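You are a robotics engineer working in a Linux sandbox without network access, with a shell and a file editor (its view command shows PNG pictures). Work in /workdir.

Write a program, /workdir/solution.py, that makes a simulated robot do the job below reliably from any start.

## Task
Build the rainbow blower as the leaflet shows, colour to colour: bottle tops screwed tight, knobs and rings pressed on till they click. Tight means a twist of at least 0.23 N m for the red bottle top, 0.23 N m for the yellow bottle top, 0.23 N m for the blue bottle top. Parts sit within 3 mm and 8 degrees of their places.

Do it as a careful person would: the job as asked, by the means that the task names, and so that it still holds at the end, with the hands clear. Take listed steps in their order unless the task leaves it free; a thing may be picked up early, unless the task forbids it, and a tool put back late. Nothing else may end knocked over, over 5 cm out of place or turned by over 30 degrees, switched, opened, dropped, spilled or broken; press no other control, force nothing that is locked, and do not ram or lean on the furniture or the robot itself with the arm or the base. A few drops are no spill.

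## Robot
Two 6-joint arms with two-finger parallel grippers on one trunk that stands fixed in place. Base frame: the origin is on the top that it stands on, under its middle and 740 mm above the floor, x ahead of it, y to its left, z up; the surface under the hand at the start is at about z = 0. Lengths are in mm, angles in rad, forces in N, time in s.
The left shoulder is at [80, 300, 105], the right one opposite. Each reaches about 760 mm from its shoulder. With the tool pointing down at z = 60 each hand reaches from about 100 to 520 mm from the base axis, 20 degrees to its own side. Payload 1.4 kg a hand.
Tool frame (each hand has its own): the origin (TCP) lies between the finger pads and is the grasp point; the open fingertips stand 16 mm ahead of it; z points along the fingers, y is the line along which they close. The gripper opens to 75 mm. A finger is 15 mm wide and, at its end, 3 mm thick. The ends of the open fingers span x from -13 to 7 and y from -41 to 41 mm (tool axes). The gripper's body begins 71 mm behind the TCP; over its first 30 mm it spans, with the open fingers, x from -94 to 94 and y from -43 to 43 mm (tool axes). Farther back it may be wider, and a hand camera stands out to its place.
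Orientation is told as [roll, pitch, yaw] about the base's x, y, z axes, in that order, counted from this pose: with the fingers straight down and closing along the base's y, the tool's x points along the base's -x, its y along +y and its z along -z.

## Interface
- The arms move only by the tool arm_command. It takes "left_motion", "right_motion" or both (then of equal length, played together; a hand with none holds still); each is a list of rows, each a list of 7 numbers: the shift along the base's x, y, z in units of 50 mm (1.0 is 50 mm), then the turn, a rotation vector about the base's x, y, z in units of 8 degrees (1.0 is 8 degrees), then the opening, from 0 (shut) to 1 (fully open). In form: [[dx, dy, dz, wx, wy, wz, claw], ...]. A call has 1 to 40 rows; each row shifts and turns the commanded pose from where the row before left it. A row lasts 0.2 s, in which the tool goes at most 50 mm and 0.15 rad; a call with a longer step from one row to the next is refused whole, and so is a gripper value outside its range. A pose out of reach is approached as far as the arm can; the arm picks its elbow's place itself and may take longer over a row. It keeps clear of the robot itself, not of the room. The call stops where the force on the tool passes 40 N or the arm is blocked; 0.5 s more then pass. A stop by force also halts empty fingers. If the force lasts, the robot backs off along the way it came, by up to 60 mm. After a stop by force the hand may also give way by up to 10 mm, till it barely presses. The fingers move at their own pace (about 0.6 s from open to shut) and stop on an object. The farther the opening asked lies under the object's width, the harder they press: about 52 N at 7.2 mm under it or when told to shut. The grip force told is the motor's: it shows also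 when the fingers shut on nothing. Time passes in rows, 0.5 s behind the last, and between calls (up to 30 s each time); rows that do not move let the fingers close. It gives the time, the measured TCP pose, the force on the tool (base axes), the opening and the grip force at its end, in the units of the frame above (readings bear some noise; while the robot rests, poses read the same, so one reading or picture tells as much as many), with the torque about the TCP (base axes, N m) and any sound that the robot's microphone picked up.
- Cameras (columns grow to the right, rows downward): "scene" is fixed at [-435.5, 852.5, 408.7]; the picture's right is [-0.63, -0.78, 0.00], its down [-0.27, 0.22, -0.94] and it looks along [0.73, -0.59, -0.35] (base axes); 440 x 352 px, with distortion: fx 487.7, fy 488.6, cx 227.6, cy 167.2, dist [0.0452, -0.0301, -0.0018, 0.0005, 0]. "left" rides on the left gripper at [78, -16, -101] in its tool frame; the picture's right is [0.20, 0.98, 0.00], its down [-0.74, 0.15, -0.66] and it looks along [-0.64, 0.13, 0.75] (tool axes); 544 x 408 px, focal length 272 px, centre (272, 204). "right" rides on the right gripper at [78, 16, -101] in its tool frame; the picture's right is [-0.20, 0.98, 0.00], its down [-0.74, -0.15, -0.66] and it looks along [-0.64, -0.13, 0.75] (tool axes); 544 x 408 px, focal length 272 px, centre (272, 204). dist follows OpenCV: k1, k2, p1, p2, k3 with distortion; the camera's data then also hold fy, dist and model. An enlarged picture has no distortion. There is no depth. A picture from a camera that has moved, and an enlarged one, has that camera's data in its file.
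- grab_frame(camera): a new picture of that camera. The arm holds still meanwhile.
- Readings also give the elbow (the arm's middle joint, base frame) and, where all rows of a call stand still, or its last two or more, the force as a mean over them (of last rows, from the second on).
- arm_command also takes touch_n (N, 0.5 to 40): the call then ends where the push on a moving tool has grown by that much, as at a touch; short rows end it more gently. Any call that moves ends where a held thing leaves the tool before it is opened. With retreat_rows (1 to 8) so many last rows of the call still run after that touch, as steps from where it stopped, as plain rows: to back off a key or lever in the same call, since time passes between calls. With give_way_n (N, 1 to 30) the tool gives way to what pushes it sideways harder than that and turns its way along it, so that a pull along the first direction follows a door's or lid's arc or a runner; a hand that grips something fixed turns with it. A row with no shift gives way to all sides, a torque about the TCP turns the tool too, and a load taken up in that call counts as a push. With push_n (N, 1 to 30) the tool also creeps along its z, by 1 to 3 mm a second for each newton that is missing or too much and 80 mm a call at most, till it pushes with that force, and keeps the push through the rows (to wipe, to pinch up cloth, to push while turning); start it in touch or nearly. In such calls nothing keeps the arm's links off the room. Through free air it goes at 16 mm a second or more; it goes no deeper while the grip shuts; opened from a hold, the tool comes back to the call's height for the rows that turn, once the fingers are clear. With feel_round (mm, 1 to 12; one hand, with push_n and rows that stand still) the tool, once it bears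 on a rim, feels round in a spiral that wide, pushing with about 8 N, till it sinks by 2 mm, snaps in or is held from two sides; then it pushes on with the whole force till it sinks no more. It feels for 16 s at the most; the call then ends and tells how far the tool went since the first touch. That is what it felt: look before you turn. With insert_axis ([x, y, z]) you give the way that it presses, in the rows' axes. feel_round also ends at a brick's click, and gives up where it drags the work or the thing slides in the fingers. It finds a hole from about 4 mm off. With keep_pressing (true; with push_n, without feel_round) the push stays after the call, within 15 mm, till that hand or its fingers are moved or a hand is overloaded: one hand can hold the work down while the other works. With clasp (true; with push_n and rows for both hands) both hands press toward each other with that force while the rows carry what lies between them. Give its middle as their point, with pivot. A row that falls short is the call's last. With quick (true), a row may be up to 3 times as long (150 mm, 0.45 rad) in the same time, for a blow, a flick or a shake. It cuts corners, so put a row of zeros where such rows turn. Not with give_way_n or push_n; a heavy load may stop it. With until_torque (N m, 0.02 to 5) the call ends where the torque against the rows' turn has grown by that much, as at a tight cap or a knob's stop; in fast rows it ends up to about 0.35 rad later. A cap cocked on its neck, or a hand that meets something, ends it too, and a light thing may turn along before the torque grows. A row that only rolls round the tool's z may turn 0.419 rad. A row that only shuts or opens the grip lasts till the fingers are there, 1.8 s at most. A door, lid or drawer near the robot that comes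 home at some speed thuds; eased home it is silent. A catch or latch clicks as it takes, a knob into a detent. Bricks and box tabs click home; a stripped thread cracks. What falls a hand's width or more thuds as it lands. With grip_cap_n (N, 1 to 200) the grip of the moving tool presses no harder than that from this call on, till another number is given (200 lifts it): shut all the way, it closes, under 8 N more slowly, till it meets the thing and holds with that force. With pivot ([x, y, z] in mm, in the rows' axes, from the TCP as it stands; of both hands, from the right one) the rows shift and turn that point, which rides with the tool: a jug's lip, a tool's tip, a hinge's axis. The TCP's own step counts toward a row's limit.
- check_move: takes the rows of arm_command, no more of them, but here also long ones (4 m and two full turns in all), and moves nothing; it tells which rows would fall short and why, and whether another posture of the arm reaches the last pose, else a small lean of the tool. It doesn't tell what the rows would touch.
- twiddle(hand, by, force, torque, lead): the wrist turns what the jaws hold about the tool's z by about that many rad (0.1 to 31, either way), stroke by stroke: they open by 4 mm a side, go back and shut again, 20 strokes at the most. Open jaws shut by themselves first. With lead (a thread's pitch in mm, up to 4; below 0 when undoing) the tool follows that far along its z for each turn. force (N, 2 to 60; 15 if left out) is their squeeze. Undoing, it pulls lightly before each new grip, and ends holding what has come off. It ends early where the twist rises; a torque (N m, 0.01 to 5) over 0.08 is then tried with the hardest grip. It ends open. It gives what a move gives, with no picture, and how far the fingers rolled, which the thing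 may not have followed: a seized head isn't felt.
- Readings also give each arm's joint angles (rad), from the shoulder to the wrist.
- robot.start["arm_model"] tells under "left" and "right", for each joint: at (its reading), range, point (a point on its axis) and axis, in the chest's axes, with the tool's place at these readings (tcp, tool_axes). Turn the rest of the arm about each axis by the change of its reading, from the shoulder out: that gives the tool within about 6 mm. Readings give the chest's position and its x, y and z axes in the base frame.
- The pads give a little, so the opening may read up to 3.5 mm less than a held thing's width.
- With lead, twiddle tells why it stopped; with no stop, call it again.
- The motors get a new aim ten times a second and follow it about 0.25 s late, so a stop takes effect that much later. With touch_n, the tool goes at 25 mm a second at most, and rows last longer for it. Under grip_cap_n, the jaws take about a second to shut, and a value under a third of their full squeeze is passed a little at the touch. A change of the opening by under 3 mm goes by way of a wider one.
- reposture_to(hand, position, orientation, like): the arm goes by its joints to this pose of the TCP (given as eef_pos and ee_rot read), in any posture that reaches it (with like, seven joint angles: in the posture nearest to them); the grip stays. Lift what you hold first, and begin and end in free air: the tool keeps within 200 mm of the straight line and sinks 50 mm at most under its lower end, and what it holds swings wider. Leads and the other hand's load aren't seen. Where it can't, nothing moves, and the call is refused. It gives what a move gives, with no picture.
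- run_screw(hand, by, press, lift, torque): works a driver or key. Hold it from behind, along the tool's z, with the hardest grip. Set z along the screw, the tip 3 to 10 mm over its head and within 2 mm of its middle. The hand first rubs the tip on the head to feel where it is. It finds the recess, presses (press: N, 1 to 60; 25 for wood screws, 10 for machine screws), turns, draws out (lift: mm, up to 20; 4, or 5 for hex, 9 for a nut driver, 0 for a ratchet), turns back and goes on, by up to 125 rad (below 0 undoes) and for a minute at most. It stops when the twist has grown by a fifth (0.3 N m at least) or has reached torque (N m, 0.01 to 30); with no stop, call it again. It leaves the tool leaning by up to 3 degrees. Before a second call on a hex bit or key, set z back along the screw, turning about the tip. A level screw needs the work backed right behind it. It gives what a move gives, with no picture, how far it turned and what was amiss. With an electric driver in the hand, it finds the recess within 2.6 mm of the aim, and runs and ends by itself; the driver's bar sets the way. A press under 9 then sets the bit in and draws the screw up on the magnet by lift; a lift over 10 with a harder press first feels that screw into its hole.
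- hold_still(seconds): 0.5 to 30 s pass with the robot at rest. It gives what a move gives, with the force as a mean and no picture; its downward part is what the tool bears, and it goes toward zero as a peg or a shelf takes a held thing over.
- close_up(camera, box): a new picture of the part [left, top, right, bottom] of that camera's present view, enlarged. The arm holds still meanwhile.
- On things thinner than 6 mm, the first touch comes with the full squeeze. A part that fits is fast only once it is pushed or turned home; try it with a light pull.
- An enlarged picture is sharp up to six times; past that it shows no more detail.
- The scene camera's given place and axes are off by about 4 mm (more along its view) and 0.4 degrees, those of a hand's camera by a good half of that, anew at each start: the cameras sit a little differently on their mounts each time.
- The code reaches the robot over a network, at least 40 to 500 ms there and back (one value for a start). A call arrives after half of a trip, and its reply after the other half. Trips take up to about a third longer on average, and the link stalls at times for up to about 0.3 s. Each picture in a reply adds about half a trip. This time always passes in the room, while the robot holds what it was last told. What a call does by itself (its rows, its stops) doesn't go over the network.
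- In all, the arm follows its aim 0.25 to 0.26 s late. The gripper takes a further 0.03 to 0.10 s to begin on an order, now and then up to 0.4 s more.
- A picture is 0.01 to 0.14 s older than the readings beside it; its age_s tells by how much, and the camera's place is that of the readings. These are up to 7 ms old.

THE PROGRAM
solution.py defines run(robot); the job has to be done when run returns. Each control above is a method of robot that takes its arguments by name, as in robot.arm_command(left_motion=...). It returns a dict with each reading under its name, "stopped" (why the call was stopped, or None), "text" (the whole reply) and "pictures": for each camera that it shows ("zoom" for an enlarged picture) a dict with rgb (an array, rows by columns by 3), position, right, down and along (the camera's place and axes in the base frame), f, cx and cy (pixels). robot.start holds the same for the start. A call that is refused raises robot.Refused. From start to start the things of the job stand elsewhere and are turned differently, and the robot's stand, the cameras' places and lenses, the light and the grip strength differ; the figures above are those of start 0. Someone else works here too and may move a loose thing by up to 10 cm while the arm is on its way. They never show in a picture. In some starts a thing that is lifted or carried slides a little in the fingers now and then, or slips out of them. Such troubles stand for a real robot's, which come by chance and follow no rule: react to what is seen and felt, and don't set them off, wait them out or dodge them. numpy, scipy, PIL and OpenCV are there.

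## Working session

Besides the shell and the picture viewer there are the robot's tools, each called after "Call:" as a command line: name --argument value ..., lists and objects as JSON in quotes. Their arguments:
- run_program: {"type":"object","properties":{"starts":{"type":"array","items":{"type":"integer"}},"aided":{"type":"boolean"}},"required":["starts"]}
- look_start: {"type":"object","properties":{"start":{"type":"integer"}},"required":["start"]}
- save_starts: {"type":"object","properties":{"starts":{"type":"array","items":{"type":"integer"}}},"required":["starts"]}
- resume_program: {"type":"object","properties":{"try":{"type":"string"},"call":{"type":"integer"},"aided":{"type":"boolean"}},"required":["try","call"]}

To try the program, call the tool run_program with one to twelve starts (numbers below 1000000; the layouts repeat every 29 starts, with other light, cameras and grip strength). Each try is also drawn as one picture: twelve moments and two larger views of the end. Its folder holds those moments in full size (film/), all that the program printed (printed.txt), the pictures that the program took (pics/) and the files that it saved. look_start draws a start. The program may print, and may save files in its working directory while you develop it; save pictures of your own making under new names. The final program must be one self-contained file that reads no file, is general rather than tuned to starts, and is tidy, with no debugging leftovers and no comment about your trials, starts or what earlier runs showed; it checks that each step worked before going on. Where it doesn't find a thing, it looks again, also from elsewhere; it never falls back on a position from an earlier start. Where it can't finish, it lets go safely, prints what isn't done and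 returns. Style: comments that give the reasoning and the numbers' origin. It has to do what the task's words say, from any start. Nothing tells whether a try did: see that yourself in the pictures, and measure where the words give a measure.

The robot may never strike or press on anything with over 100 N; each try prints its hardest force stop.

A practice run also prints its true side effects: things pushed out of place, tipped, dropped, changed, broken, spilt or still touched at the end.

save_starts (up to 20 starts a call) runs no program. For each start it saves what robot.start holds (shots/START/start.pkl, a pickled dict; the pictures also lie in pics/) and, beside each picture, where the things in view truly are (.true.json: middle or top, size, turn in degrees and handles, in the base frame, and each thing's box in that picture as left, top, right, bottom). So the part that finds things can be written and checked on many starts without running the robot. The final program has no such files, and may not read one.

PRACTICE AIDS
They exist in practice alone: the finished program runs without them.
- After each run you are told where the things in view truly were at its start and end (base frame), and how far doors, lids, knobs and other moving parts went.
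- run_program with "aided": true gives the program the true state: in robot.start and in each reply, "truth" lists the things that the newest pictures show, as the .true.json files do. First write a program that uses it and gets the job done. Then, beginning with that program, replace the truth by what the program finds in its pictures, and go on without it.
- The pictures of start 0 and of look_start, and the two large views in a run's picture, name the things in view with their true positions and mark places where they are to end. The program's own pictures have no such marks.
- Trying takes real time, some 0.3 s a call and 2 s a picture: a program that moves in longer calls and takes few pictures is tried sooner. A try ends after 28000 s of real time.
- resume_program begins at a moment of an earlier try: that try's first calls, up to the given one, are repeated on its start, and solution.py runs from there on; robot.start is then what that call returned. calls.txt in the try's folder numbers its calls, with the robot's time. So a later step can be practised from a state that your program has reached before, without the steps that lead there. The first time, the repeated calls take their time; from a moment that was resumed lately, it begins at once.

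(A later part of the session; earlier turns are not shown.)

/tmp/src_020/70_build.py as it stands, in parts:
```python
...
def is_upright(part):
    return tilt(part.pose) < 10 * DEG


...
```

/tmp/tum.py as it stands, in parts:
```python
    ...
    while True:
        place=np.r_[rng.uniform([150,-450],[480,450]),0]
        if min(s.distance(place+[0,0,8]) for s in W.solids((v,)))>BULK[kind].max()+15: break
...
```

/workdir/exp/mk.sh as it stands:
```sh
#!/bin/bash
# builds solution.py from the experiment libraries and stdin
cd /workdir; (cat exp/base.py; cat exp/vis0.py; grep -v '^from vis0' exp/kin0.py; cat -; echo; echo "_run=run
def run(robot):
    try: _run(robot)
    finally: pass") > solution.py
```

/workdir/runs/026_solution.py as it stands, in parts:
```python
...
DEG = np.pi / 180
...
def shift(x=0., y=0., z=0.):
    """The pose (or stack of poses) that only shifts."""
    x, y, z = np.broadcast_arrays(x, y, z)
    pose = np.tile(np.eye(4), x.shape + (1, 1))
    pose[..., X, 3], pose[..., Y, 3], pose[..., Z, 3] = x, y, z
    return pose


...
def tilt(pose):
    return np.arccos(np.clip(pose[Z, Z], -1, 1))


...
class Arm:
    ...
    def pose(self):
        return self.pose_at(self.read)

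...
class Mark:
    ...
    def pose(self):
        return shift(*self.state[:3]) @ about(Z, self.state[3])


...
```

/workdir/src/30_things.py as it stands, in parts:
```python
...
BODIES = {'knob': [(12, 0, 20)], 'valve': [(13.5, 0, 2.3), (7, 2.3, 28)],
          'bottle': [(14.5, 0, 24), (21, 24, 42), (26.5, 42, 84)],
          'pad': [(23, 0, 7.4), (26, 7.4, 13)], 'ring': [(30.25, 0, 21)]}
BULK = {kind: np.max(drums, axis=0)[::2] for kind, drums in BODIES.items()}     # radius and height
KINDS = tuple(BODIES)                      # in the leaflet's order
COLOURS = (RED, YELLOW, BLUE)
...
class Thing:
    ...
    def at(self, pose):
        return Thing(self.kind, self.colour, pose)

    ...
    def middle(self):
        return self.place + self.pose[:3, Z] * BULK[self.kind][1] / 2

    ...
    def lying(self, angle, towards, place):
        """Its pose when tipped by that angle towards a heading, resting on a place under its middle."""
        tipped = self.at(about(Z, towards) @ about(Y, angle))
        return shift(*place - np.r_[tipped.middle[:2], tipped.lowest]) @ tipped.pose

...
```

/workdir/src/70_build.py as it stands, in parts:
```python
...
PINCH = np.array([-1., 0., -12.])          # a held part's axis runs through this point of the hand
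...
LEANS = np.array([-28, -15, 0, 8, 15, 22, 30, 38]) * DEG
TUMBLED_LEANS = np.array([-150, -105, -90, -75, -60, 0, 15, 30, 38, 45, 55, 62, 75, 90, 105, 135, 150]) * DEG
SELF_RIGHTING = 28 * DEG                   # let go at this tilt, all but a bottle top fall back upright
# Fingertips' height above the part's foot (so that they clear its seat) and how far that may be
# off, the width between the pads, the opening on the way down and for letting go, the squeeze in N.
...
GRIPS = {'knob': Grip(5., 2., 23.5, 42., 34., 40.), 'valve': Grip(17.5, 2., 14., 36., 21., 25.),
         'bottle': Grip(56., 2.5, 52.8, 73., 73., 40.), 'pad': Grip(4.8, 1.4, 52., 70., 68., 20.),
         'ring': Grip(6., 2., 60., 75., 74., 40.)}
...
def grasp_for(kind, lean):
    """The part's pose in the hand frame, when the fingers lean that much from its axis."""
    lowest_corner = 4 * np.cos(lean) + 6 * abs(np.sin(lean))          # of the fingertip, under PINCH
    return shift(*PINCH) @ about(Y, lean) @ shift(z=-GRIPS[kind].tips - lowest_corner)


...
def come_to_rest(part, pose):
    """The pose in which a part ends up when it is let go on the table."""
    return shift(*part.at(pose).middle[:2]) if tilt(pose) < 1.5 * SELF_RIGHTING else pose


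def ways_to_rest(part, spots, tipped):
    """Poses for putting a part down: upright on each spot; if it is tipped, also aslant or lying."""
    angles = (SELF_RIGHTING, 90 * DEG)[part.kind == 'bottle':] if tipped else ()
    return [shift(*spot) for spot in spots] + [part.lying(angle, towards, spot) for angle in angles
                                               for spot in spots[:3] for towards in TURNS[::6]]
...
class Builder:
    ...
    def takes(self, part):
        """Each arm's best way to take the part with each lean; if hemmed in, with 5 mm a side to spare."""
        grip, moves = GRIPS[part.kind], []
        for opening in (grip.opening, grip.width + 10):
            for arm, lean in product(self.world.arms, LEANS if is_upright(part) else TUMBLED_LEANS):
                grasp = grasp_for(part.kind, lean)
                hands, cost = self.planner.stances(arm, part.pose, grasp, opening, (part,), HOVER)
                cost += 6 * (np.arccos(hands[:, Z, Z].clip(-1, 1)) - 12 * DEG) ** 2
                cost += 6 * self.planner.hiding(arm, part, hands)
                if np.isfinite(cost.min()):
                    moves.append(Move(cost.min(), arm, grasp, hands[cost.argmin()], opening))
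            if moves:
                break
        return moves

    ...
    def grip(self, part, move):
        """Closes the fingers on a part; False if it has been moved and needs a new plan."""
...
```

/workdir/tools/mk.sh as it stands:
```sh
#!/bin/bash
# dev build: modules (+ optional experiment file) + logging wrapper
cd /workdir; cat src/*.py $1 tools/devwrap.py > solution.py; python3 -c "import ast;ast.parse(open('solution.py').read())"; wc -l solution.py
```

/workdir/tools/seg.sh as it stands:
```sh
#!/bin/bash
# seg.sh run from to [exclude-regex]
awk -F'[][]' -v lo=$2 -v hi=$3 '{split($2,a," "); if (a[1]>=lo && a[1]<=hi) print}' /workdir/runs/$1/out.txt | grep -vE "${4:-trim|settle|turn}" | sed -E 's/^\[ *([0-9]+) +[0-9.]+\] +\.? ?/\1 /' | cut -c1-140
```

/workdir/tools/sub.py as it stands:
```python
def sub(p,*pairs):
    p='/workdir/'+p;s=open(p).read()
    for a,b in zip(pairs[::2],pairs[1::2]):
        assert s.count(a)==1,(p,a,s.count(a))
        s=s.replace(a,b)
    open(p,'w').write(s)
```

```bash
cd /workdir; cat > /tmp/ed.py <<'E'
exec(open('/workdir/tools/sub.py').read())
sub('src/70_build.py',
'''TUMBLED_LEANS = np.array([-150, -105, -90, -75, -60, 0, 15, 30, 38, 45, 55, 62, 75, 90, 105, 135, 150]) * DEG
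SELF_RIGHTING = 28 * DEG                   # let go at this tilt, all but a bottle top fall back upright
''','''TUMBLED_LEANS = np.r_[-165:-59:15, 0, 15, 30, 38, 45, 55, 62, 75, 82, 90:181:15] * DEG
# Knobs and valves tip over at about 48 degrees, pads and rings later. So let go at this tilt they fall
# back upright, and a knob that is let go as far past its side falls onto that side.
SELF_RIGHTING = 34 * DEG
''',
'''    return shift(*part.at(pose).middle[:2]) if tilt(pose) < 1.5 * SELF_RIGHTING else pose


def ways_to_rest(part, spots, tipped):
    """Poses for putting a part down: upright on each spot; if it is tipped, also aslant or lying."""
    angles = (SELF_RIGHTING, 90 * DEG)[part.kind == 'bottle':] if tipped else ()
''','''    place = part.at(pose).middle * [1, 1, 0]
    if tilt(pose) < SELF_RIGHTING + 10 * DEG:
        return shift(*place)
    return part.lying(ON_ITS_SIDE[part.kind], np.arctan2(pose[Y, Z], pose[X, Z]), place)


def ways_to_rest(part, spots, tipped):
    """Poses for putting a part down: upright on each spot; if it is tipped, also aslant or lying."""
    angles = [SELF_RIGHTING] * (part.kind != 'bottle') + [ON_ITS_SIDE[part.kind]] if tipped else []
    if part.kind == 'knob' and tilt(part.pose) > 150 * DEG:
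        angles = [90 * DEG + SELF_RIGHTING]
''')
sub('src/30_things.py',
'''KINDS = tuple(BODIES) ''','''ON_ITS_SIDE = {kind: (105 if kind == 'valve' else 90) * DEG for kind in BODIES}     # its tilt then
KINDS = tuple(BODIES) ''')
E
python3 /tmp/ed.py; sed -i 's/rng.uniform(\[150,-450\],\[480,450\])/rng.uniform([130,-450],[500,450])/' /tmp/tum.py; (timeout 550 python3 /tmp/tum.py valve 105 8 24 > /tmp/t1.txt & timeout 550 python3 /tmp/tum.py knob 180 8 16 > /tmp/t2.txt; wait); sed -E 's/\[.l.*\] ([0-9]) /\1 /; s/\[.r.*\] ([0-9]) /\1 /; s/np.float64//' /tmp/t1.txt /tmp/t2.txt
```

```text
[319. 405.] 30 1 ((13.1), 82, 34) 0.4
[140. 228.] -124 2 ((23.4), -120, 105) 3.1
[180. -87.] 13 1 ((13.7), 90, 34) 0.7
[489.  14.] 75 2 ((21.4), 135, 105) 4.7
[361. 249.] -130 2 ((23.1), -90, 105) 3.6
[ 469. -414.] -154 1 ((12.0), -75, 34) 0.6
[ 300. -394.] -108 1 ((11.9), 82, 34) 0.5
[445.  84.] 123 1 ((13.2), -75, 34) 1.3
[441.   9.] -139 1 ((12.3), -75, 34) 0.7
[ 409. -317.] -62 1 ((11.9), 82, 34) 0.5
[ 201. -377.] -24 1 ((11.1), 82, 34) 0.5
[ 487. -315.] 176 1 ((14.9), -60, 34) 0.4
[461. -70.] -178 1 ((12.0), -75, 34) 1.0
[458. 144.] 110 1 ((12.7), 82, 34) 0.6
[ 414. -259.] -67 1 ((11.6), 82, 34) 0.5
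[153. 293.] 64 1 ((11.8), 82, 34) 0.5
[ 386. -289.] 141 1 ((12.1), -75, 34) 0.7
[ 132. -214.] 102 2 ((22.6), -135, 105) 2.6
[451. 119.] -43 1 ((16.2), 90, 34) 3.7
[203. 447.] 42 1 ((12.2), 82, 34) 0.5
[ 225. -384.] 120 1 ((11.7), 82, 34) 0.5
[ 178. -111.] 93 1 ((12.4), 82, 34) 0.6
[347. 306.] -100 1 ((18.4), 90, 34) 3.1
[343. 425.] -105 1 ((12.4), 82, 34) 0.5
24 of 24
[319. 405.] 30 2 ((19.3), 165, 124) 2.2
[140. 228.] -124 2 ((19.3), 150, 124) 2.6
[180. -87.] 13 2 ((17.8), 165, 124) 3.4
[493. 415.] -114 2 ((20.0), 150, 124) 2.1
[ 330. -201.] 38 2 ((17.5), 165, 124) 3.1
[489.  14.] 75 2 ((19.5), 165, 124) 3.1
[361. 249.] -130 2 ((19.4), 165, 124) 2.3
[ 469. -414.] -154 2 ((18.1), 165, 124) 2.6
[ 300. -394.] -108 2 ((17.4), 165, 124) 2.7
[445.  84.] 123 2 ((19.4), 150, 124) 3.3
[441.   9.] -139 2 ((18.6), 165, 124) 3.5
[ 409. -317.] -62 2 ((17.7), 165, 124) 2.7
[201. 272.] 80 2 ((19.2), 165, 124) 2.3
[160. 320.] -61 2 ((19.3), 165, 124) 1.9
[454. -25.] 64 2 ((18.8), 165, 124) 3.2
[ 234. -256.] -144 2 ((17.3), 165, 124) 2.9
16 of 16
```

```bash
cd /workdir; grep -E "choose|closed to|gripped" runs/026_start6/out.txt | sed -E 's/^\[ *([0-9]+) +[0-9.]+\] +\.? ?/\1 /' | cut -c1-120 | sed -n 14,30p; grep -E "choose .* (90|105|135|150) |gripped" runs/026_start11/out.txt | sed -E 's/^\[ *([0-9]+) +[0-9.]+\] +\.? ?/\1 /' | cut -c1-120 | sed -n 7,14p
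```

```text
233 gripped 12.7 [-0.8, 1.11, -0.99]
255 choose 3.97 left 15 [392.79, 375.38, -0.08] [[0.0, 0.0, 1.0], [280.0, 328.0, 0.0]]
263 gripped 59.4 [0.23, -0.82, -1.44]
274 choose 20.1 left 105 [431.11, 355.3, 13.67] [[1.0, 0.0, 0.0], [266.0, -112.0, 13.5]]
282 gripped 24.3 [1.02, 0.72, 1.2]
284 TROUBLE blue valve: the fingers closed to 24 mm, not on the check valve
289 choose 23.35 left 105 [430.9, 354.79, 14.28] [[1.0, 0.0, 0.0], [266.0, -112.0, 13.5]]
297 gripped 24.1 [-0.84, 0.81, -0.24]
299 TROUBLE blue valve: the fingers closed to 24 mm, not on the check valve
309 choose 21.04 left 75 [429.19, 353.3, 14.41] [[0.71, 0.71, 0.0], [270.1, -121.9, 13.5]]
317 gripped 13.2 [0.96, -0.54, 1.05]
330 choose 12.88 right 75 [271.36, -123.36, 13.5] [[0.47, 0.0, 0.88], [273.43, -112.0, 6.34]]
336 choose 18.3 right 105 [270.12, -122.73, 11.94] [[1.0, 0.0, 0.0], [266.0, -112.0, 13.5]]
344 gripped 12.7 [-0.5, -0.08, -0.26]
358 choose 11.3 right 75 [267.35, -110.91, 13.5] [[0.47, 0.0, 0.88], [273.43, -112.0, 6.34]]
363 choose 18.38 right 90 [264.73, -110.99, 11.49] [[1.0, 0.0, 0.0], [266.0, -112.0, 13.5]]
371 gripped 12.8 [0.4, -0.03, -0.37]
234 gripped 12.9 [0.01, 0.12, 0.3]
268 gripped 51.4 [0.35, -1.23, 2.15]
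279 choose 22.23 left 105 [451.58, 286.27, 13.65] [[1.0, 0.0, 0.0], [166.0, -12.0, 13.5]]
290 gripped 12.7 [0.41, -1.0, -2.21]
307 choose 22.74 right 105 [166.16, -16.07, 12.04] [[1.0, 0.0, 0.0], [166.0, -12.0, 13.5]]
316 gripped 13.0 [0.11, 1.1, 2.06]
331 choose 22.86 left 105 [165.3, -12.45, 11.65] [[1.0, 0.0, 0.0], [166.0, -12.0, 13.5]]
340 gripped 13.0 [0.49, -0.02, 0.46]
```

```bash
cd /workdir; cat > /tmp/ed.py <<'E'
exec(open('/workdir/tools/sub.py').read())
sub('src/70_build.py',
'''        grip, moves = GRIPS[part.kind], []
        for opening in (grip.opening, grip.width + 10):
            for arm, lean in product(self.world.arms, LEANS if is_upright(part) else TUMBLED_LEANS):
''','''        grip, moves, leans = GRIPS[part.kind], [], LEANS if is_upright(part) else TUMBLED_LEANS
        if part.kind == 'valve':           # beyond these the fingers would close on its flange
            leans = leans[(leans > -95 * DEG) & (leans < 125 * DEG)]
        for opening in (grip.opening, grip.width + 10):
            for arm, lean in product(self.world.arms, leans):
''',
'''    lowest_corner = 4 * np.cos(lean) + 6 * abs(np.sin(lean))          # of the fingertip, under PINCH
''','''    lowest_corner = 4 * abs(np.cos(lean)) + 6 * abs(np.sin(lean))     # of the fingertip, under PINCH
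''')
E
python3 /tmp/ed.py; (timeout 550 python3 /tmp/tum.py valve 105 8 24 > /tmp/t1.txt & timeout 550 python3 /tmp/tum.py knob 180 8 8 > /tmp/t2.txt; wait); grep -E "inf|of" /tmp/t1.txt /tmp/t2.txt; grep -E "TROUBLE|anyhow|peek" runs/026_start13/out.txt | sed -E 's/^\[ *([0-9]+) +[0-9.]+\] +\.? ?/\1 /' | awk '$1>=324 && $1<=375' | cut -c1-170; python3 tools/hist.py 026_start13 "blue bottle"
```

```text
/tmp/t1.txt:[140. 228.] -124 [] 2 (inf, None, None) 0.5
/tmp/t1.txt:[489.  14.] 75 ['l120'] 2 (inf, None, None) 0.3
/tmp/t1.txt:22 of 24
/tmp/t2.txt:8 of 8
324 TROUBLE DROP blue bottle top 0 [528.67, 11.71, 70.67]
324 TROUBLE blue bottle: dropped on purpose
328 peek right 107.05 [0.7, 0.48, 1.04, 1.27, 0.0, 0.61]
331 anyhow blue bottle top [(1.06, 33, 8), (0.55, 26, 6), (0.48, 29, 7), (0.26, 164, 88)] 1.0 [[0.41, -0.36, 0.84], [562.62, 20.25, 7.93]]
331 peek left 75.79 [-0.35, -0.24, 1.86, 1.17, -0.0, 0.61]
335 anyhow blue bottle top [(0.63, 27, 7), (0.52, 27, 7), (0.49, 27, 7), (0.34, 61, 13)] 1.0 [[-0.17, 0.42, 0.89], [624.37, -27.75, 6.5]]
335 peek right 47.51 [1.05, -0.24, 1.86, 1.17, 0.0, 0.61]
339 anyhow blue bottle top [(0.7, 28, 7), (0.69, 27, 7), (0.63, 74, -4), (0.47, 102, 43)] 0.54 [[-0.47, -0.02, 0.88], [655.58, 37.82, 6.76]]
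339 peek left 36.46 [-0.7, 0.48, 1.04, 1.27, -0.0, -0.61]
342 peek left 32.43 [0.35, -0.24, 1.86, 1.17, -0.0, 1.83]
344 peek right 30.18 [-0.7, 0.48, 1.04, 1.27, -0.0, -1.83]
347 peek right 22.24 [1.4, 0.48, 1.04, 1.27, -0.0, -1.83]
349 peek left 20.84 [-0.7, 0.48, 1.04, 1.27, -0.0, -0.0]
352 peek right 20.37 [-1.05, -0.02, 1.67, 1.14, -0.0, -0.61]
355 peek left 15.63 [-1.4, 0.22, 1.41, 1.17, 0.0, 1.22]
358 peek left 13.11 [0.35, -0.24, 1.86, 1.17, -0.0, 1.83]
360 peek right 11.21 [-0.35, 0.22, 1.41, 1.17, -0.0, -1.83]
363 peek right 10.85 [0.7, 0.48, 1.04, 1.27, 0.0, 0.0]
366 anyhow blue bottle top [(0.68, 25, 6), (0.53, 26, 6), (0.35, 176, 86), (0.26, 142, 83)] 0.53 [[-0.33, 0.25, 0.91], [628.13, 13.58, 6.05]]
366 peek right 10.24 [1.4, 0.48, 1.04, 1.27, -0.0, 1.83]
368 TROUBLE blue bottle: it has not been found
370 peek left 35.33 [-1.4, 0.48, 1.04, 1.27, 0.0, 0.61]
373 peek right 35.31 [-0.7, -0.24, 1.86, 1.17, -0.0, -0.61]
1 blue bottle top [526.0, 8.0, 42.0] yaw -145.0 tilt 0
320 blue bottle top [526.0, 9.0, 65.0] yaw -145.0 tilt 0
322 blue bottle top [527.0, 9.0, 112.0] yaw -145.0 tilt 1
323 blue bottle top [567.0, 4.0, 34.0] yaw -125.0 tilt 55
```

```bash
cd /workdir; tools/mk.sh exp/drop.py; cp solution.py runs/027_solution.py
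```

```text
2341 solution.py
```

Call:
run_program --starts '[1,2,11,6,8,9,10,15]' --aided true

```text
start 1: the program ran to its end; ended at 1255 s after 958 calls; force stops 0; side effects: none; picture: runs/027_start1/film.png
truly, at the start (base frame, mm): air box middle [276.0, -40.0, 23.0], turned -95.0 degrees; red terry pad middle [95.0, -134.0, 7.0], turned 177.0 degrees; check valve middle [100.0, 9.0, 14.0], turned -10.0 degrees; yellow terry pad middle [467.0, -391.0, 7.0], turned 83.0 degrees; check valve middle [152.0, 25.0, 14.0], turned -2.0 degrees; blue terry pad middle [184.0, -364.0, 7.0], turned 153.0 degrees; red tap knob middle [254.0, -257.0, 10.0], turned -123.0 degrees; red bottle top middle [472.0, 58.0, 42.0], turned 36.0 degrees; red clamp ring middle [355.0, 285.0, 11.0], turned 178.0 degrees; yellow tap knob middle [318.0, -236.0, 10.0], turned 110.0 degrees; yellow bottle top middle [481.0, -171.0, 42.0], turned -115.0 degrees; yellow clamp ring middle [310.0, 378.0, 11.0], turned -149.0 degrees; blue tap knob middle [408.0, -286.0, 10.0], turned 55.0 degrees; blue bottle top middle [260.0, 241.0, 42.0], turned -98.0 degrees; bottle top holder middle [395.0, -50.0, 11.0], turned -90.0 degrees; leaflet middle [641.0, -21.0, 133.0], turned -86.0 degrees
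truly, at the end (base frame, mm): air box middle [276.0, -39.0, 23.0], turned -95.0 degrees; red terry pad middle [307.0, 64.0, 119.0], turned -164.0 degrees; check valve middle [290.0, -126.0, 46.0], turned -52.0 degrees; yellow terry pad middle [299.0, -31.0, 119.0], turned 139.0 degrees; check valve middle [298.0, -31.0, 46.0], turned -31.0 degrees; blue terry pad middle [291.0, -126.0, 119.0], turned -105.0 degrees; red tap knob middle [248.0, 68.0, 42.0], turned -75.0 degrees; red bottle top middle [307.0, 63.0, 77.0], turned 73.0 degrees; red clamp ring middle [307.0, 63.0, 119.0], turned 135.0 degrees; yellow tap knob middle [240.0, -26.0, 42.0], turned -171.0 degrees; yellow bottle top middle [299.0, -31.0, 77.0], turned -30.0 degrees; yellow clamp ring middle [299.0, -31.0, 119.0], turned 139.0 degrees; blue tap knob middle [232.0, -121.0, 42.0], turned 95.0 degrees; blue bottle top middle [291.0, -126.0, 77.0], turned -124.0 degrees; blue clamp ring middle [291.0, -126.0, 119.0], turned -64.0 degrees; bottle top holder middle [395.0, -50.0, 11.0], turned -90.0 degrees
. DROP yellow knob 2 [334.94, -63.47, 124.12] | yellow knob: dropped on purpose | . DROP check valve 0 [429.05, 111.94, 56.58] | red valve: dropped on purpose | . DROP red bottle top 2 [414.52, 21.44, 107.24] | red bottle: dropped on purpose | . DROP red terry pad 0 [97.28, -142.86, 68.0] | red pad:
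real 1949 cpu 138 sim 1255 calls 958

start 2: the program ran to its end; ended at 1244 s after 960 calls; force stops 0; side effects: none; picture: runs/027_start2/film.png
truly, at the start (base frame, mm): air box middle [317.0, 282.0, 23.0], turned -95.0 degrees; check valve middle [206.0, 274.0, 14.0], turned 92.0 degrees; red terry pad middle [251.0, -176.0, 7.0], turned -102.0 degrees; check valve middle [174.0, 157.0, 14.0], turned -68.0 degrees; yellow terry pad middle [140.0, -69.0, 7.0], turned -132.0 degrees; blue terry pad middle [377.0, -84.0, 7.0], turned 26.0 degrees; red tap knob middle [125.0, 58.0, 10.0], turned -100.0 degrees; red bottle top middle [506.0, 147.0, 42.0], turned 77.0 degrees; red clamp ring middle [236.0, 619.0, 11.0], turned 61.0 degrees; yellow tap knob middle [441.0, -16.0, 10.0], turned -105.0 degrees; yellow bottle top middle [306.0, 14.0, 42.0], turned 86.0 degrees; yellow clamp ring middle [433.0, 665.0, 11.0], turned 169.0 degrees; blue tap knob middle [496.0, 41.0, 10.0], turned -178.0 degrees; blue bottle top middle [503.0, 462.0, 42.0], turned -29.0 degrees; bottle top holder middle [469.0, 322.0, 11.0], turned -96.0 degrees; leaflet middle [672.0, 359.0, 133.0], turned -93.0 degrees
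truly, at the end (base frame, mm): air box middle [313.0, 280.0, 23.0], turned -99.0 degrees; check valve middle [322.0, 193.0, 46.0], turned 85.0 degrees; check valve middle [336.0, 287.0, 46.0], turned -34.0 degrees; yellow terry pad middle [337.0, 287.0, 119.0], turned -53.0 degrees; blue terry pad middle [322.0, 193.0, 119.0], turned 111.0 degrees; red tap knob middle [293.0, 389.0, 42.0], turned -56.0 degrees; red bottle top middle [351.0, 380.0, 77.0], turned -171.0 degrees; yellow tap knob middle [278.0, 295.0, 42.0], turned -61.0 degrees; yellow bottle top middle [337.0, 286.0, 77.0], turned -143.0 degrees; yellow clamp ring middle [337.0, 286.0, 119.0], turned 116.0 degrees; blue tap knob middle [264.0, 201.0, 42.0], turned -178.0 degrees; blue bottle top middle [322.0, 193.0, 77.0], turned 75.0 degrees; blue clamp ring middle [322.0, 193.0, 119.0], turned 69.0 degrees; bottle top holder middle [469.0, 322.0, 11.0], turned -96.0 degrees; leaflet middle [672.0, 359.0, 133.0], turned -93.0 degrees
. DROP red knob 0 [123.09, 62.37, 71.25] | red knob: dropped on purpose | . DROP check valve 1 [336.01, 364.76, 76.84] | red valve: dropped on purpose | . DROP blue bottle top 0 [512.87, 466.51, 66.25] | blue bottle: dropped on purpose | . DROP blue terry pad 1 [346.07, 179.01, 148.7] | blue pad: dr
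real 1979 cpu 133 sim 1244 calls 960

start 11: the program ran to its end; ended at 1432 s after 1041 calls; force stops 0; side effects: none; picture: runs/027_start11/film.png
truly, at the start (base frame, mm): air box middle [328.0, 67.0, 23.0], turned -93.0 degrees; check valve middle [316.0, 381.0, 14.0], turned -10.0 degrees; red terry pad middle [266.0, -202.0, 7.0], turned -94.0 degrees; check valve middle [342.0, 440.0, 14.0], turned 9.0 degrees; yellow terry pad middle [351.0, -200.0, 7.0], turned 31.0 degrees; check valve middle [133.0, 171.0, 14.0], turned -124.0 degrees; blue terry pad middle [146.0, -100.0, 7.0], turned 175.0 degrees; red tap knob middle [346.0, -321.0, 10.0], turned -110.0 degrees; red bottle top middle [451.0, -194.0, 42.0], turned 84.0 degrees; red clamp ring middle [469.0, 406.0, 11.0], turned 128.0 degrees; yellow tap knob middle [209.0, -280.0, 10.0], turned 156.0 degrees; yellow bottle top middle [480.0, 256.0, 42.0], turned 66.0 degrees; yellow clamp ring middle [331.0, 275.0, 11.0], turned -113.0 degrees; blue tap knob middle [153.0, -29.0, 10.0], turned -170.0 degrees; blue bottle top middle [172.0, 81.0, 42.0], turned 151.0 degrees; blue clamp ring middle [157.0, 424.0, 11.0], turned 170.0 degrees
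truly, at the end (base frame, mm): air box middle [328.0, 66.0, 23.0], turned -94.0 degrees; check valve middle [344.0, -20.0, 46.0], turned 92.0 degrees; red terry pad middle [356.0, 170.0, 119.0], turned -9.0 degrees; yellow terry pad middle [351.0, 75.0, 119.0], turned 66.0 degrees; blue terry pad middle [345.0, -20.0, 119.0], turned 119.0 degrees; red tap knob middle [298.0, 173.0, 42.0], turned -2.0 degrees; red clamp ring middle [357.0, 170.0, 119.0], turned 88.0 degrees; yellow tap knob middle [292.0, 79.0, 42.0], turned -109.0 degrees; yellow clamp ring middle [351.0, 75.0, 119.0], turned -134.0 degrees; blue tap knob middle [286.0, -16.0, 42.0], turned 148.0 degrees; blue bottle top middle [345.0, -20.0, 77.0], turned 171.0 degrees; blue clamp ring middle [345.0, -20.0, 119.0], turned 9.0 degrees; bottle top holder middle [445.0, 50.0, 11.0], turned -90.0 degrees
. DROP blue knob 2 [180.25, -18.29, 34.95] | blue knob: dropped on purpose | red knob: the right arm can not bring the red knob there | . DROP check valve 0 [330.22, 385.45, 74.44] | red valve: dropped on purpose | . DROP yellow bottle top 0 [481.44, 255.03, 67.0] | yellow bottle: dropped on purpose
real 2166 cpu 126 sim 1432 calls 1041

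start 6: the program ran to its end; ended at 659 s after 405 calls; force stops 0; side effects: none; picture: runs/027_start6/film.png
truly, at the start (base frame, mm): air box middle [326.0, 100.0, 23.0], turned -88.0 degrees; check valve middle [508.0, 53.0, 14.0], turned 173.0 degrees; red terry pad middle [403.0, -281.0, 7.0], turned 20.0 degrees; check valve middle [318.0, 334.0, 14.0], turned 95.0 degrees; yellow terry pad middle [410.0, -139.0, 7.0], turned -167.0 degrees; check valve middle [266.0, 308.0, 14.0], turned -153.0 degrees; blue terry pad middle [177.0, -178.0, 7.0], turned -22.0 degrees; red tap knob middle [406.0, -201.0, 10.0], turned 1.0 degrees; red bottle top middle [134.0, -67.0, 42.0], turned 35.0 degrees; red clamp ring middle [305.0, 486.0, 11.0], turned 88.0 degrees; yellow tap knob middle [479.0, -176.0, 10.0], turned 136.0 degrees; yellow bottle top middle [314.0, -287.0, 42.0], turned -155.0 degrees; yellow clamp ring middle [204.0, 159.0, 11.0], turned -81.0 degrees; blue tap knob middle [276.0, -169.0, 10.0], turned -154.0 degrees; blue bottle top middle [491.0, 237.0, 42.0], turned -69.0 degrees; blue clamp ring middle [393.0, 375.0, 11.0], turned 13.0 degrees
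truly, at the end (base frame, mm): air box middle [326.0, 100.0, 23.0], turned -88.0 degrees; check valve middle [348.0, 110.0, 46.0], turned 167.0 degrees; red terry pad middle [403.0, -281.0, 7.0], turned 20.0 degrees; check valve middle [166.0, 317.0, 10.0], turned 97.0 degrees; yellow terry pad middle [410.0, -139.0, 7.0], turned -167.0 degrees; check valve middle [346.0, 205.0, 46.0], turned 180.0 degrees; blue terry pad middle [177.0, -178.0, 7.0], turned -22.0 degrees; red tap knob middle [286.0, 204.0, 42.0], turned 137.0 degrees; red bottle top middle [134.0, -67.0, 42.0], turned 35.0 degrees; red clamp ring middle [305.0, 486.0, 11.0], turned 88.0 degrees; yellow tap knob middle [289.0, 109.0, 42.0], turned 175.0 degrees; yellow bottle top middle [314.0, -287.0, 42.0], turned -155.0 degrees; yellow clamp ring middle [204.0, 159.0, 11.0], turned -81.0 degrees; blue tap knob middle [292.0, 14.0, 42.0], turned -128.0 degrees; blue bottle top middle [491.0, 237.0, 42.0], turned -69.0 degrees; blue clamp ring middle [393.0, 375.0, 11.0], turned 13.0 degrees
. DROP blue knob 1 [295.57, -8.91, 69.81] | blue knob: dropped on purpose | red knob: the right arm can not bring the red knob there | . DROP check valve 0 [308.82, 333.48, 71.29] | red valve: dropped on purpose | blue valve: neither arm can get it to its place | blue valve: neither arm can get it t
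real 879 cpu 152 sim 659 calls 405

start 8: the program ran to its end; ended at 435 s after 244 calls; force stops 0; side effects: none; picture: runs/027_start8/film.png
truly, at the start (base frame, mm): air box middle [300.0, 40.0, 23.0], turned -90.0 degrees; check valve middle [140.0, 364.0, 14.0], turned -131.0 degrees; red terry pad middle [162.0, -17.0, 7.0], turned 159.0 degrees; check valve middle [72.0, 140.0, 14.0], turned -112.0 degrees; yellow terry pad middle [255.0, -164.0, 7.0], turned -131.0 degrees; check valve middle [518.0, 189.0, 14.0], turned 4.0 degrees; blue terry pad middle [262.0, -317.0, 7.0], turned 89.0 degrees; red tap knob middle [468.0, -223.0, 10.0], turned 45.0 degrees; red bottle top middle [505.0, -147.0, 42.0], turned 104.0 degrees; red clamp ring middle [424.0, 290.0, 11.0], turned 179.0 degrees; yellow tap knob middle [403.0, -166.0, 10.0], turned -151.0 degrees; yellow bottle top middle [382.0, 157.0, 42.0], turned -163.0 degrees; yellow clamp ring middle [159.0, 133.0, 11.0], turned -151.0 degrees; blue tap knob middle [182.0, -102.0, 10.0], turned -128.0 degrees; blue bottle top middle [528.0, 374.0, 42.0], turned -175.0 degrees; blue clamp ring middle [269.0, 264.0, 11.0], turned 99.0 degrees
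truly, at the end (base frame, mm): air box middle [300.0, 40.0, 23.0], turned -90.0 degrees; check valve middle [140.0, 364.0, 14.0], turned -131.0 degrees; red terry pad middle [339.0, -232.0, 7.0], turned 122.0 degrees; check valve middle [72.0, 140.0, 14.0], turned -112.0 degrees; yellow terry pad middle [255.0, -164.0, 7.0], turned -131.0 degrees; check valve middle [518.0, 189.0, 14.0], turned 4.0 degrees; blue terry pad middle [262.0, -317.0, 7.0], turned 89.0 degrees; red tap knob middle [263.0, 145.0, 42.0], turned 119.0 degrees; red bottle top middle [505.0, -147.0, 42.0], turned 104.0 degrees; red clamp ring middle [424.0, 290.0, 11.0], turned 179.0 degrees; yellow tap knob middle [263.0, 50.0, 42.0], turned -112.0 degrees; yellow bottle top middle [382.0, 157.0, 42.0], turned -163.0 degrees; yellow clamp ring middle [159.0, 133.0, 11.0], turned -151.0 degrees; blue tap knob middle [222.0, -3.0, 12.0], turned -178.0 degrees; blue bottle top middle [528.0, 374.0, 42.0], turned -175.0 degrees; blue clamp ring middle [269.0, 264.0, 11.0], turned 99.0 degrees
. DROP blue knob 0 [186.51, -91.47, 73.29] | blue knob: dropped on purpose | blue knob: the blue knob is not where it was | blue knob: neither arm can get it to its place | blue knob: neither arm can get it to its place | blue knob: neither arm can get it to its place | blue knob: neither arm can ge
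real 589 cpu 120 sim 435 calls 244

start 9: the program ran to its end; ended at 2221 s after 1279 calls; force stops 0; side effects: none; picture: runs/027_start9/film.png
truly, at the start (base frame, mm): air box middle [324.0, -64.0, 23.0], turned -93.0 degrees; check valve middle [313.0, 293.0, 14.0], turned -164.0 degrees; red terry pad middle [362.0, -336.0, 7.0], turned 86.0 degrees; check valve middle [218.0, 55.0, 14.0], turned -59.0 degrees; yellow terry pad middle [521.0, -70.0, 7.0], turned 40.0 degrees; check valve middle [244.0, 286.0, 14.0], turned -156.0 degrees; blue terry pad middle [447.0, -270.0, 7.0], turned -136.0 degrees; red tap knob middle [153.0, -12.0, 10.0], turned 127.0 degrees; red bottle top middle [485.0, 45.0, 42.0], turned 80.0 degrees; red clamp ring middle [162.0, 155.0, 11.0], turned 48.0 degrees; yellow tap knob middle [285.0, -453.0, 10.0], turned 108.0 degrees; yellow bottle top middle [256.0, -362.0, 42.0], turned -159.0 degrees; yellow clamp ring middle [514.0, 249.0, 11.0], turned 140.0 degrees; blue tap knob middle [205.0, -277.0, 10.0], turned -39.0 degrees; blue bottle top middle [327.0, 183.0, 42.0], turned 117.0 degrees; blue clamp ring middle [460.0, 129.0, 11.0], turned 168.0 degrees
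truly, at the end (base frame, mm): air box middle [328.0, -62.0, 23.0], turned -91.0 degrees; check valve middle [350.0, -53.0, 46.0], turned 110.0 degrees; red terry pad middle [351.0, 42.0, 119.0], turned 149.0 degrees; check valve middle [348.0, -147.0, 46.0], turned -99.0 degrees; yellow terry pad middle [349.0, -53.0, 119.0], turned 54.0 degrees; check valve middle [352.0, 42.0, 46.0], turned -174.0 degrees; blue terry pad middle [178.0, -93.0, 7.0], turned -166.0 degrees; red tap knob middle [293.0, 44.0, 42.0], turned 118.0 degrees; red bottle top middle [352.0, 42.0, 77.0], turned -75.0 degrees; red clamp ring middle [162.0, 155.0, 11.0], turned 48.0 degrees; yellow tap knob middle [291.0, -51.0, 42.0], turned -171.0 degrees; yellow bottle top middle [350.0, -53.0, 77.0], turned -47.0 degrees; yellow clamp ring middle [514.0, 249.0, 11.0], turned 140.0 degrees; blue tap knob middle [289.0, -146.0, 42.0], turned 34.0 degrees; blue bottle top middle [348.0, -147.0, 77.0], turned 117.0 degrees; blue clamp ring middle [451.0, 138.0, 11.0], turned -172.0 degrees
. DROP blue knob 2 [229.24, -241.95, 48.52] | blue knob: dropped on purpose | blue knob: the blue knob does not go into its seat | blue knob: the blue knob does not go into its seat | . DROP check valve 1 [369.47, 57.42, 80.98] | red valve: dropped on purpose | . DROP red bottle top 0 [507.98, 24.51
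real 2962 cpu 214 sim 2221 calls 1279

start 10: the program ran to its end; ended at 1924 s after 1065 calls; force stops 0; side effects: none; picture: runs/027_start10/film.png
truly, at the start (base frame, mm): air box middle [225.0, -76.0, 23.0], turned 141.0 degrees; check valve middle [470.0, 95.0, 14.0], turned -86.0 degrees; red terry pad middle [408.0, -434.0, 7.0], turned -7.0 degrees; check valve middle [109.0, 114.0, 14.0], turned 70.0 degrees; yellow terry pad middle [305.0, -457.0, 7.0], turned 177.0 degrees; check valve middle [228.0, 238.0, 14.0], turned -78.0 degrees; blue terry pad middle [338.0, -330.0, 7.0], turned -133.0 degrees; red tap knob middle [554.0, -231.0, 10.0], turned 93.0 degrees; red bottle top middle [433.0, 38.0, 42.0], turned 87.0 degrees; red clamp ring middle [321.0, 353.0, 11.0], turned 166.0 degrees; yellow tap knob middle [477.0, -284.0, 10.0], turned -3.0 degrees; yellow bottle top middle [549.0, -169.0, 42.0], turned -75.0 degrees; yellow clamp ring middle [401.0, 151.0, 11.0], turned 7.0 degrees; blue tap knob middle [178.0, -426.0, 10.0], turned 109.0 degrees; blue bottle top middle [535.0, 152.0, 42.0], turned 65.0 degrees; blue clamp ring middle [264.0, 123.0, 11.0], turned -6.0 degrees
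truly, at the end (base frame, mm): air box middle [224.0, -76.0, 23.0], turned 141.0 degrees; check valve middle [218.0, -99.0, 46.0], turned -127.0 degrees; red terry pad middle [291.0, -160.0, 119.0], turned 49.0 degrees; yellow terry pad middle [218.0, -99.0, 119.0], turned -88.0 degrees; check valve middle [291.0, -159.0, 46.0], turned -70.0 degrees; red tap knob middle [329.0, -114.0, 42.0], turned -135.0 degrees; red bottle top middle [291.0, -160.0, 77.0], turned 178.0 degrees; red clamp ring middle [291.0, -160.0, 119.0], turned 89.0 degrees; yellow tap knob middle [255.0, -54.0, 42.0], turned -80.0 degrees; yellow bottle top middle [218.0, -99.0, 77.0], turned 62.0 degrees; yellow clamp ring middle [218.0, -99.0, 119.0], turned -46.0 degrees; blue bottle top middle [145.0, -39.0, 77.0], turned 44.0 degrees; blue clamp ring middle [145.0, -39.0, 119.0], turned -82.0 degrees; bottle top holder middle [442.0, -109.0, 11.0], turned -88.0 degrees
. DROP yellow knob 1 [257.41, -54.05, 69.16] | yellow knob: dropped on purpose | yellow knob: the yellow knob does not go into its seat | yellow knob: the yellow knob is not where it was | . DROP check valve 1 [295.8, -155.18, 74.69] | red valve: dropped on purpose | . DROP red bottle top 0 [456.98,
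real 2639 cpu 160 sim 1924 calls 1065

start 15: the program ran to its end; ended at 1666 s after 1035 calls; force stops 0; side effects: none; picture: runs/027_start15/film.png
truly, at the start (base frame, mm): air box middle [242.0, 69.0, 23.0], turned -91.0 degrees; check valve middle [299.0, 309.0, 14.0], turned -107.0 degrees; red terry pad middle [201.0, -231.0, 7.0], turned 86.0 degrees; check valve middle [475.0, 322.0, 14.0], turned 34.0 degrees; yellow terry pad middle [396.0, -107.0, 7.0], turned 158.0 degrees; check valve middle [132.0, 256.0, 14.0], turned -26.0 degrees; blue terry pad middle [135.0, -69.0, 7.0], turned -100.0 degrees; red bottle top middle [367.0, 7.0, 26.0], turned 145.0 degrees; red clamp ring middle [379.0, 314.0, 11.0], turned -74.0 degrees; yellow tap knob middle [198.0, -118.0, 10.0], turned 150.0 degrees; yellow bottle top middle [107.0, 78.0, 42.0], turned 139.0 degrees; yellow clamp ring middle [50.0, 487.0, 11.0], turned 66.0 degrees; blue tap knob middle [302.0, -192.0, 10.0], turned 58.0 degrees; blue bottle top middle [462.0, 413.0, 42.0], turned -63.0 degrees; blue clamp ring middle [204.0, 383.0, 11.0], turned -18.0 degrees; bottle top holder middle [414.0, 131.0, 11.0], turned -80.0 degrees
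truly, at the end (base frame, mm): air box middle [244.0, 67.0, 23.0], turned -92.0 degrees; check valve middle [266.0, 77.0, 46.0], turned -161.0 degrees; red terry pad middle [270.0, 171.0, 119.0], turned 100.0 degrees; check valve middle [270.0, 171.0, 46.0], turned 44.0 degrees; yellow terry pad middle [267.0, 76.0, 119.0], turned -170.0 degrees; check valve middle [263.0, -18.0, 46.0], turned 151.0 degrees; blue terry pad middle [263.0, -19.0, 119.0], turned 179.0 degrees; red tap knob middle [211.0, 174.0, 42.0], turned 64.0 degrees; red bottle top middle [270.0, 171.0, 77.0], turned -164.0 degrees; red clamp ring middle [270.0, 171.0, 119.0], turned -60.0 degrees; yellow tap knob middle [208.0, 79.0, 42.0], turned -33.0 degrees; yellow bottle top middle [267.0, 76.0, 77.0], turned -146.0 degrees; yellow clamp ring middle [267.0, 76.0, 119.0], turned -82.0 degrees; blue tap knob middle [204.0, -16.0, 42.0], turned 92.0 degrees; blue bottle top middle [263.0, -19.0, 77.0], turned -93.0 degrees; blue clamp ring middle [263.0, -19.0, 119.0], turned -125.0 degrees
. DROP yellow knob 0 [203.17, -110.73, 75.65] | yellow knob: dropped on purpose | . DROP check valve 2 [282.83, 275.4, 42.1] | red valve: dropped on purpose | blue valve: the left hand is held up short of its aim | blue valve: the left hand is held up short of its aim | . DROP red bottle top 0 [302.
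real 2391 cpu 122 sim 1666 calls 1035
```

```bash
cd /workdir; for s in 1 2 11 6 8 9 10 15; do echo "== $s"; grep -E "TROUBLE|built|Not done" runs/027_start$s/out.txt | grep -v "on purpose" | sed -E 's/^\[ *([0-9]+) +[0-9.]+\] +\.? ?/\1 /; s/TROUBLE //; s/ \[.*//' | cut -c1-80 | awk '{n=$1; $1=""; if ($0==p) {c++} else {if (c) printf " (x%d)", c+1; printf "\n%s%s", n, $0; c=0}; p=$0} END {print ""}'; done
```

```text
== 1

68 DROP yellow knob 2
205 DROP check valve 0
324 DROP red bottle top 2
691 DROP red terry pad 0
796 DROP blue clamp ring 2
842 blue ring: the right hand is held up short of its aim
958 The blower is built.
== 2

61 DROP red knob 0
174 DROP check valve 1
303 DROP blue bottle top 0
654 DROP blue terry pad 1
775 DROP blue clamp ring 1
794 blue ring: the left arm has no free way (x2)
856 blue ring: the air box was not where it had been
960 The blower is built.
== 11

68 DROP blue knob 2
211 red knob: the right arm can not bring the red knob there
264 DROP check valve 0
413 DROP yellow bottle top 0
811 DROP blue terry pad 0
935 DROP yellow clamp ring 2
1041 The blower is built.
== 6

68 DROP blue knob 1
202 red knob: the right arm can not bring the red knob there
256 DROP check valve 0
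327 blue valve: neither arm can get it to its place (x8)
405 Not done: blue valve, red bottle, yellow bottle, blue bottle, red pad, yello
== 8

76 DROP blue knob 0
88 blue knob: the blue knob is not where it was
114 blue knob: neither arm can get it to its place (x6)
244 Not done: blue knob, red valve, yellow valve, blue valve, red bottle, yellow
== 9

68 DROP blue knob 2
160 blue knob: the blue knob does not go into its seat (x2)
555 DROP check valve 1
682 DROP red bottle top 0
1085 DROP blue terry pad 2
1101 blue pad: the blue terry pad is not where it was (x2)
1115 blue pad: neither arm can get it to its place
1186 red pad: the red terry pad sits 4 mm and 8 degrees off
1228 blue pad: the blue terry pad is not where it was (x2)
1245 blue pad: neither arm can get it to its place
1262 blue pad: there is no room for the blue terry pad there
1279 Not done: blue pad, red ring, yellow ring, blue ring
== 10

60 DROP yellow knob 1
158 yellow knob: the yellow knob does not go into its seat
206 yellow knob: the yellow knob is not where it was
405 DROP check valve 1
520 DROP red bottle top 0
858 DROP blue terry pad 1
961 DROP blue clamp ring 0
1065 The blower is built.
== 15

64 DROP yellow knob 0
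239 DROP check valve 2
330 blue valve: the left hand is held up short of its aim (x2)
436 DROP red bottle top 0
822 DROP blue terry pad 0
941 DROP red clamp ring 0
1035 The blower is built.
```

```bash
cd /workdir; tools/seg.sh 027_start11 185 225 "trim|settle|lower|face" | head -30; echo; tools/seg.sh 027_start6 178 204 "trim|settle|lower|face" | head -20;  echo; tools/seg.sh 027_start9 68 165 "trim|settle|lower|box|sight" | head -70
```

```text
185 box 0.95 368 [-0.59, -0.04, -0.67, 0.3, -0.17, 0.12]
186 sight yellow knob 0.85 123 [-0.72, -1.08, -0.23, -0.33, 0.67, 0.0]
186 confirm [0.94, -0.57, 0.6] 1.05
186 STEP knob red
186 choose 8.24 right 22 [345.21, -320.38, -0.08] None
189 sight red knob 0.86 134 [3.04, -0.4, 0.64, -0.08, 0.06, 0.0]
192 sight red knob 0.87 136 [0.66, -0.12, 0.05, -0.12, -0.28, -0.0]
194 gripped 22.8 [0.03, -0.78, -0.18]
198 sight red knob 1.0 75 [0.04, 0.22, 1.67, 1.46, -0.51, 0.01]
198 box 0.98 251 [0.0, -0.07, -0.75, 0.28, -0.09, -0.03]
198 off [-1.95, 1.07, 38.28] 2.09
202 sight red knob 0.91 51 [-0.17, -0.31, 0.26, 1.0, 0.14, 0.0]
202 box 0.97 251 [0.71, -0.66, -1.1, 0.33, 0.03, -0.16]
202 off [0.48, -0.86, 17.18] 0.71
209 relax  [0.4, 0.7, 11.3] 
210 felt [-4.57, 2.72, 16.87] [0.0, 1.3, 1.1] False
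211 TROUBLE red knob: the right arm can not bring the red knob there
218 sight red knob 0.97 73 [0.13, 0.87, -0.4, -0.19, -0.35, 0.01]

178 sight red knob 0.83 131 [-0.31, 0.66, 0.97, 0.19, -0.57, 0.0]
182 gripped 22.6 [0.13, 0.11, 1.79]
186 sight red knob 0.96 82 [-0.3, -0.37, -0.16, 1.17, -0.14, 0.01]
186 box 0.98 240 [-0.82, 1.31, -0.57, 0.23, -0.09, 0.06]
186 off [1.76, 1.41, 36.64] 1.05
192 sight red knob 0.97 67 [0.01, 0.04, -0.03, 0.34, -0.07, 0.0]
192 box 0.96 237 [-1.29, 0.64, -0.38, 0.29, -0.07, 0.08]
192 off [0.65, 0.94, 18.49] 0.2
197 relax short [0.7, 0.3, 0.9] 
199 relax  [1.3, 2.2, 10.9] 
200 felt [-8.44, 4.99, 16.07] [-3.5, -6.5, -1.1] False
202 TROUBLE red knob: the right arm can not bring the red knob there

68 TROUBLE DROP blue knob 2 [229.24, -241.95, 48.52]
68 TROUBLE blue knob: dropped on purpose
71 dropped blue knob [229.21, -241.62, 48.51] 0.0
72 peek left 108.21 [-1.4, 0.48, 1.04, 1.27, 0.0, -0.61]
76 face -0.71 0.22 -0.09
76 face 0.71 0.22 -0.04
76 face -0.7 0.01 -1.15
76 face 0.7 0.01 -1.18
76 face 0.67 0.21 -0.07
76 face -0.67 0.21 -0.09
76 face 0.68 0.21 -0.06
76 face -0.68 0.21 -0.08
76 face -0.84 0.27 -0.06
76 face 0.84 0.28 -0.03
76 face 0.64 0.01 -1.14
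76 face -0.64 0.02 -1.01
76 face -0.69 0.22 -0.09
76 face 0.69 0.21 -0.05
76 face 0.8 0.09 -1.07
76 face -0.8 0.08 -1.19
76 face 0.78 0.07 -1.19
76 face -0.78 0.05 -1.2
76 face 0.8 0.09 -1.07
76 face -0.8 0.08 -1.17
76 anyhow blue knob [(1.85, 178, 20), (1.77, 178, 20), (1.66, 170, 22), (1.6, 94, 14)] 1.0 [[0.0, -0.04, -1.0], [186.34, -264.99, 20.46]]
76 choose 20.84 right 165 [186.34, -264.99, 20.46] [[0.83, 0.0, -0.56], [171.71, -92.0, 21.13]]
80 face -0.96 0.14 -0.83
83 face -0.94 0.13 -0.78
85 gripped 22.7 [-0.93, 0.52, -0.5]
89 face -0.93 0.31 -0.9
98 choose 13.02 right 75 [170.49, -91.66, 12.0] [[0.56, 0.0, 0.83], [174.41, -92.0, 6.71]]
100 moved blue knob [31.77, -5.33, -12.21] 0.85 55
102 choose 4.88 right 15 [202.25, -96.98, -0.0] None
105 face 0.74 0.15 -0.64
108 face 0.67 0.08 -0.21
110 gripped 22.7 [0.26, -0.34, -0.23]
114 face 0.59 0.09 -0.35
114 off [0.55, 2.21, 36.71] 2.7
118 face 0.59 0.08 -0.35
118 off [0.18, -0.63, 19.84] 0.3
123 relax  [-3.7, -2.3, 10.1] 
124 felt [-2.88, 2.09, 17.1] [-0.5, -0.2, 0.8] False
128 face 0.59 0.08 -0.36
128 off [0.36, 0.99, 31.59] 0.8
132 face 0.58 0.1 -0.35
132 off [1.19, -1.13, 18.95] 0.96
136 relax  [-0.3, -0.5, 12.2] 
137 felt [-1.03, 1.14, 16.88] [0.0, -0.4, 1.1] False
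141 face 0.58 0.07 -0.37
141 off [0.43, -1.69, 31.88] 0.22
144 face 0.58 0.08 -0.37
144 off [-0.72, -0.13, 20.22] 0.53
146 relax  [0.6, -1.0, 10.1] 
147 felt [-1.47, 1.68, 17.24] [1.8, -0.2, 3.0] False
152 face 0.58 0.08 -0.37
152 off [0.91, 1.27, 32.67] 0.35
155 face 0.57 0.08 -0.36
155 off [1.15, -1.31, 20.74] 0.61
158 relax  [1.1, -0.2, 10.1] 
159 felt [-1.0, 1.75, 17.49] [-0.9, -0.6, 2.7] False
160 TROUBLE blue knob: the blue knob does not go into its seat
```

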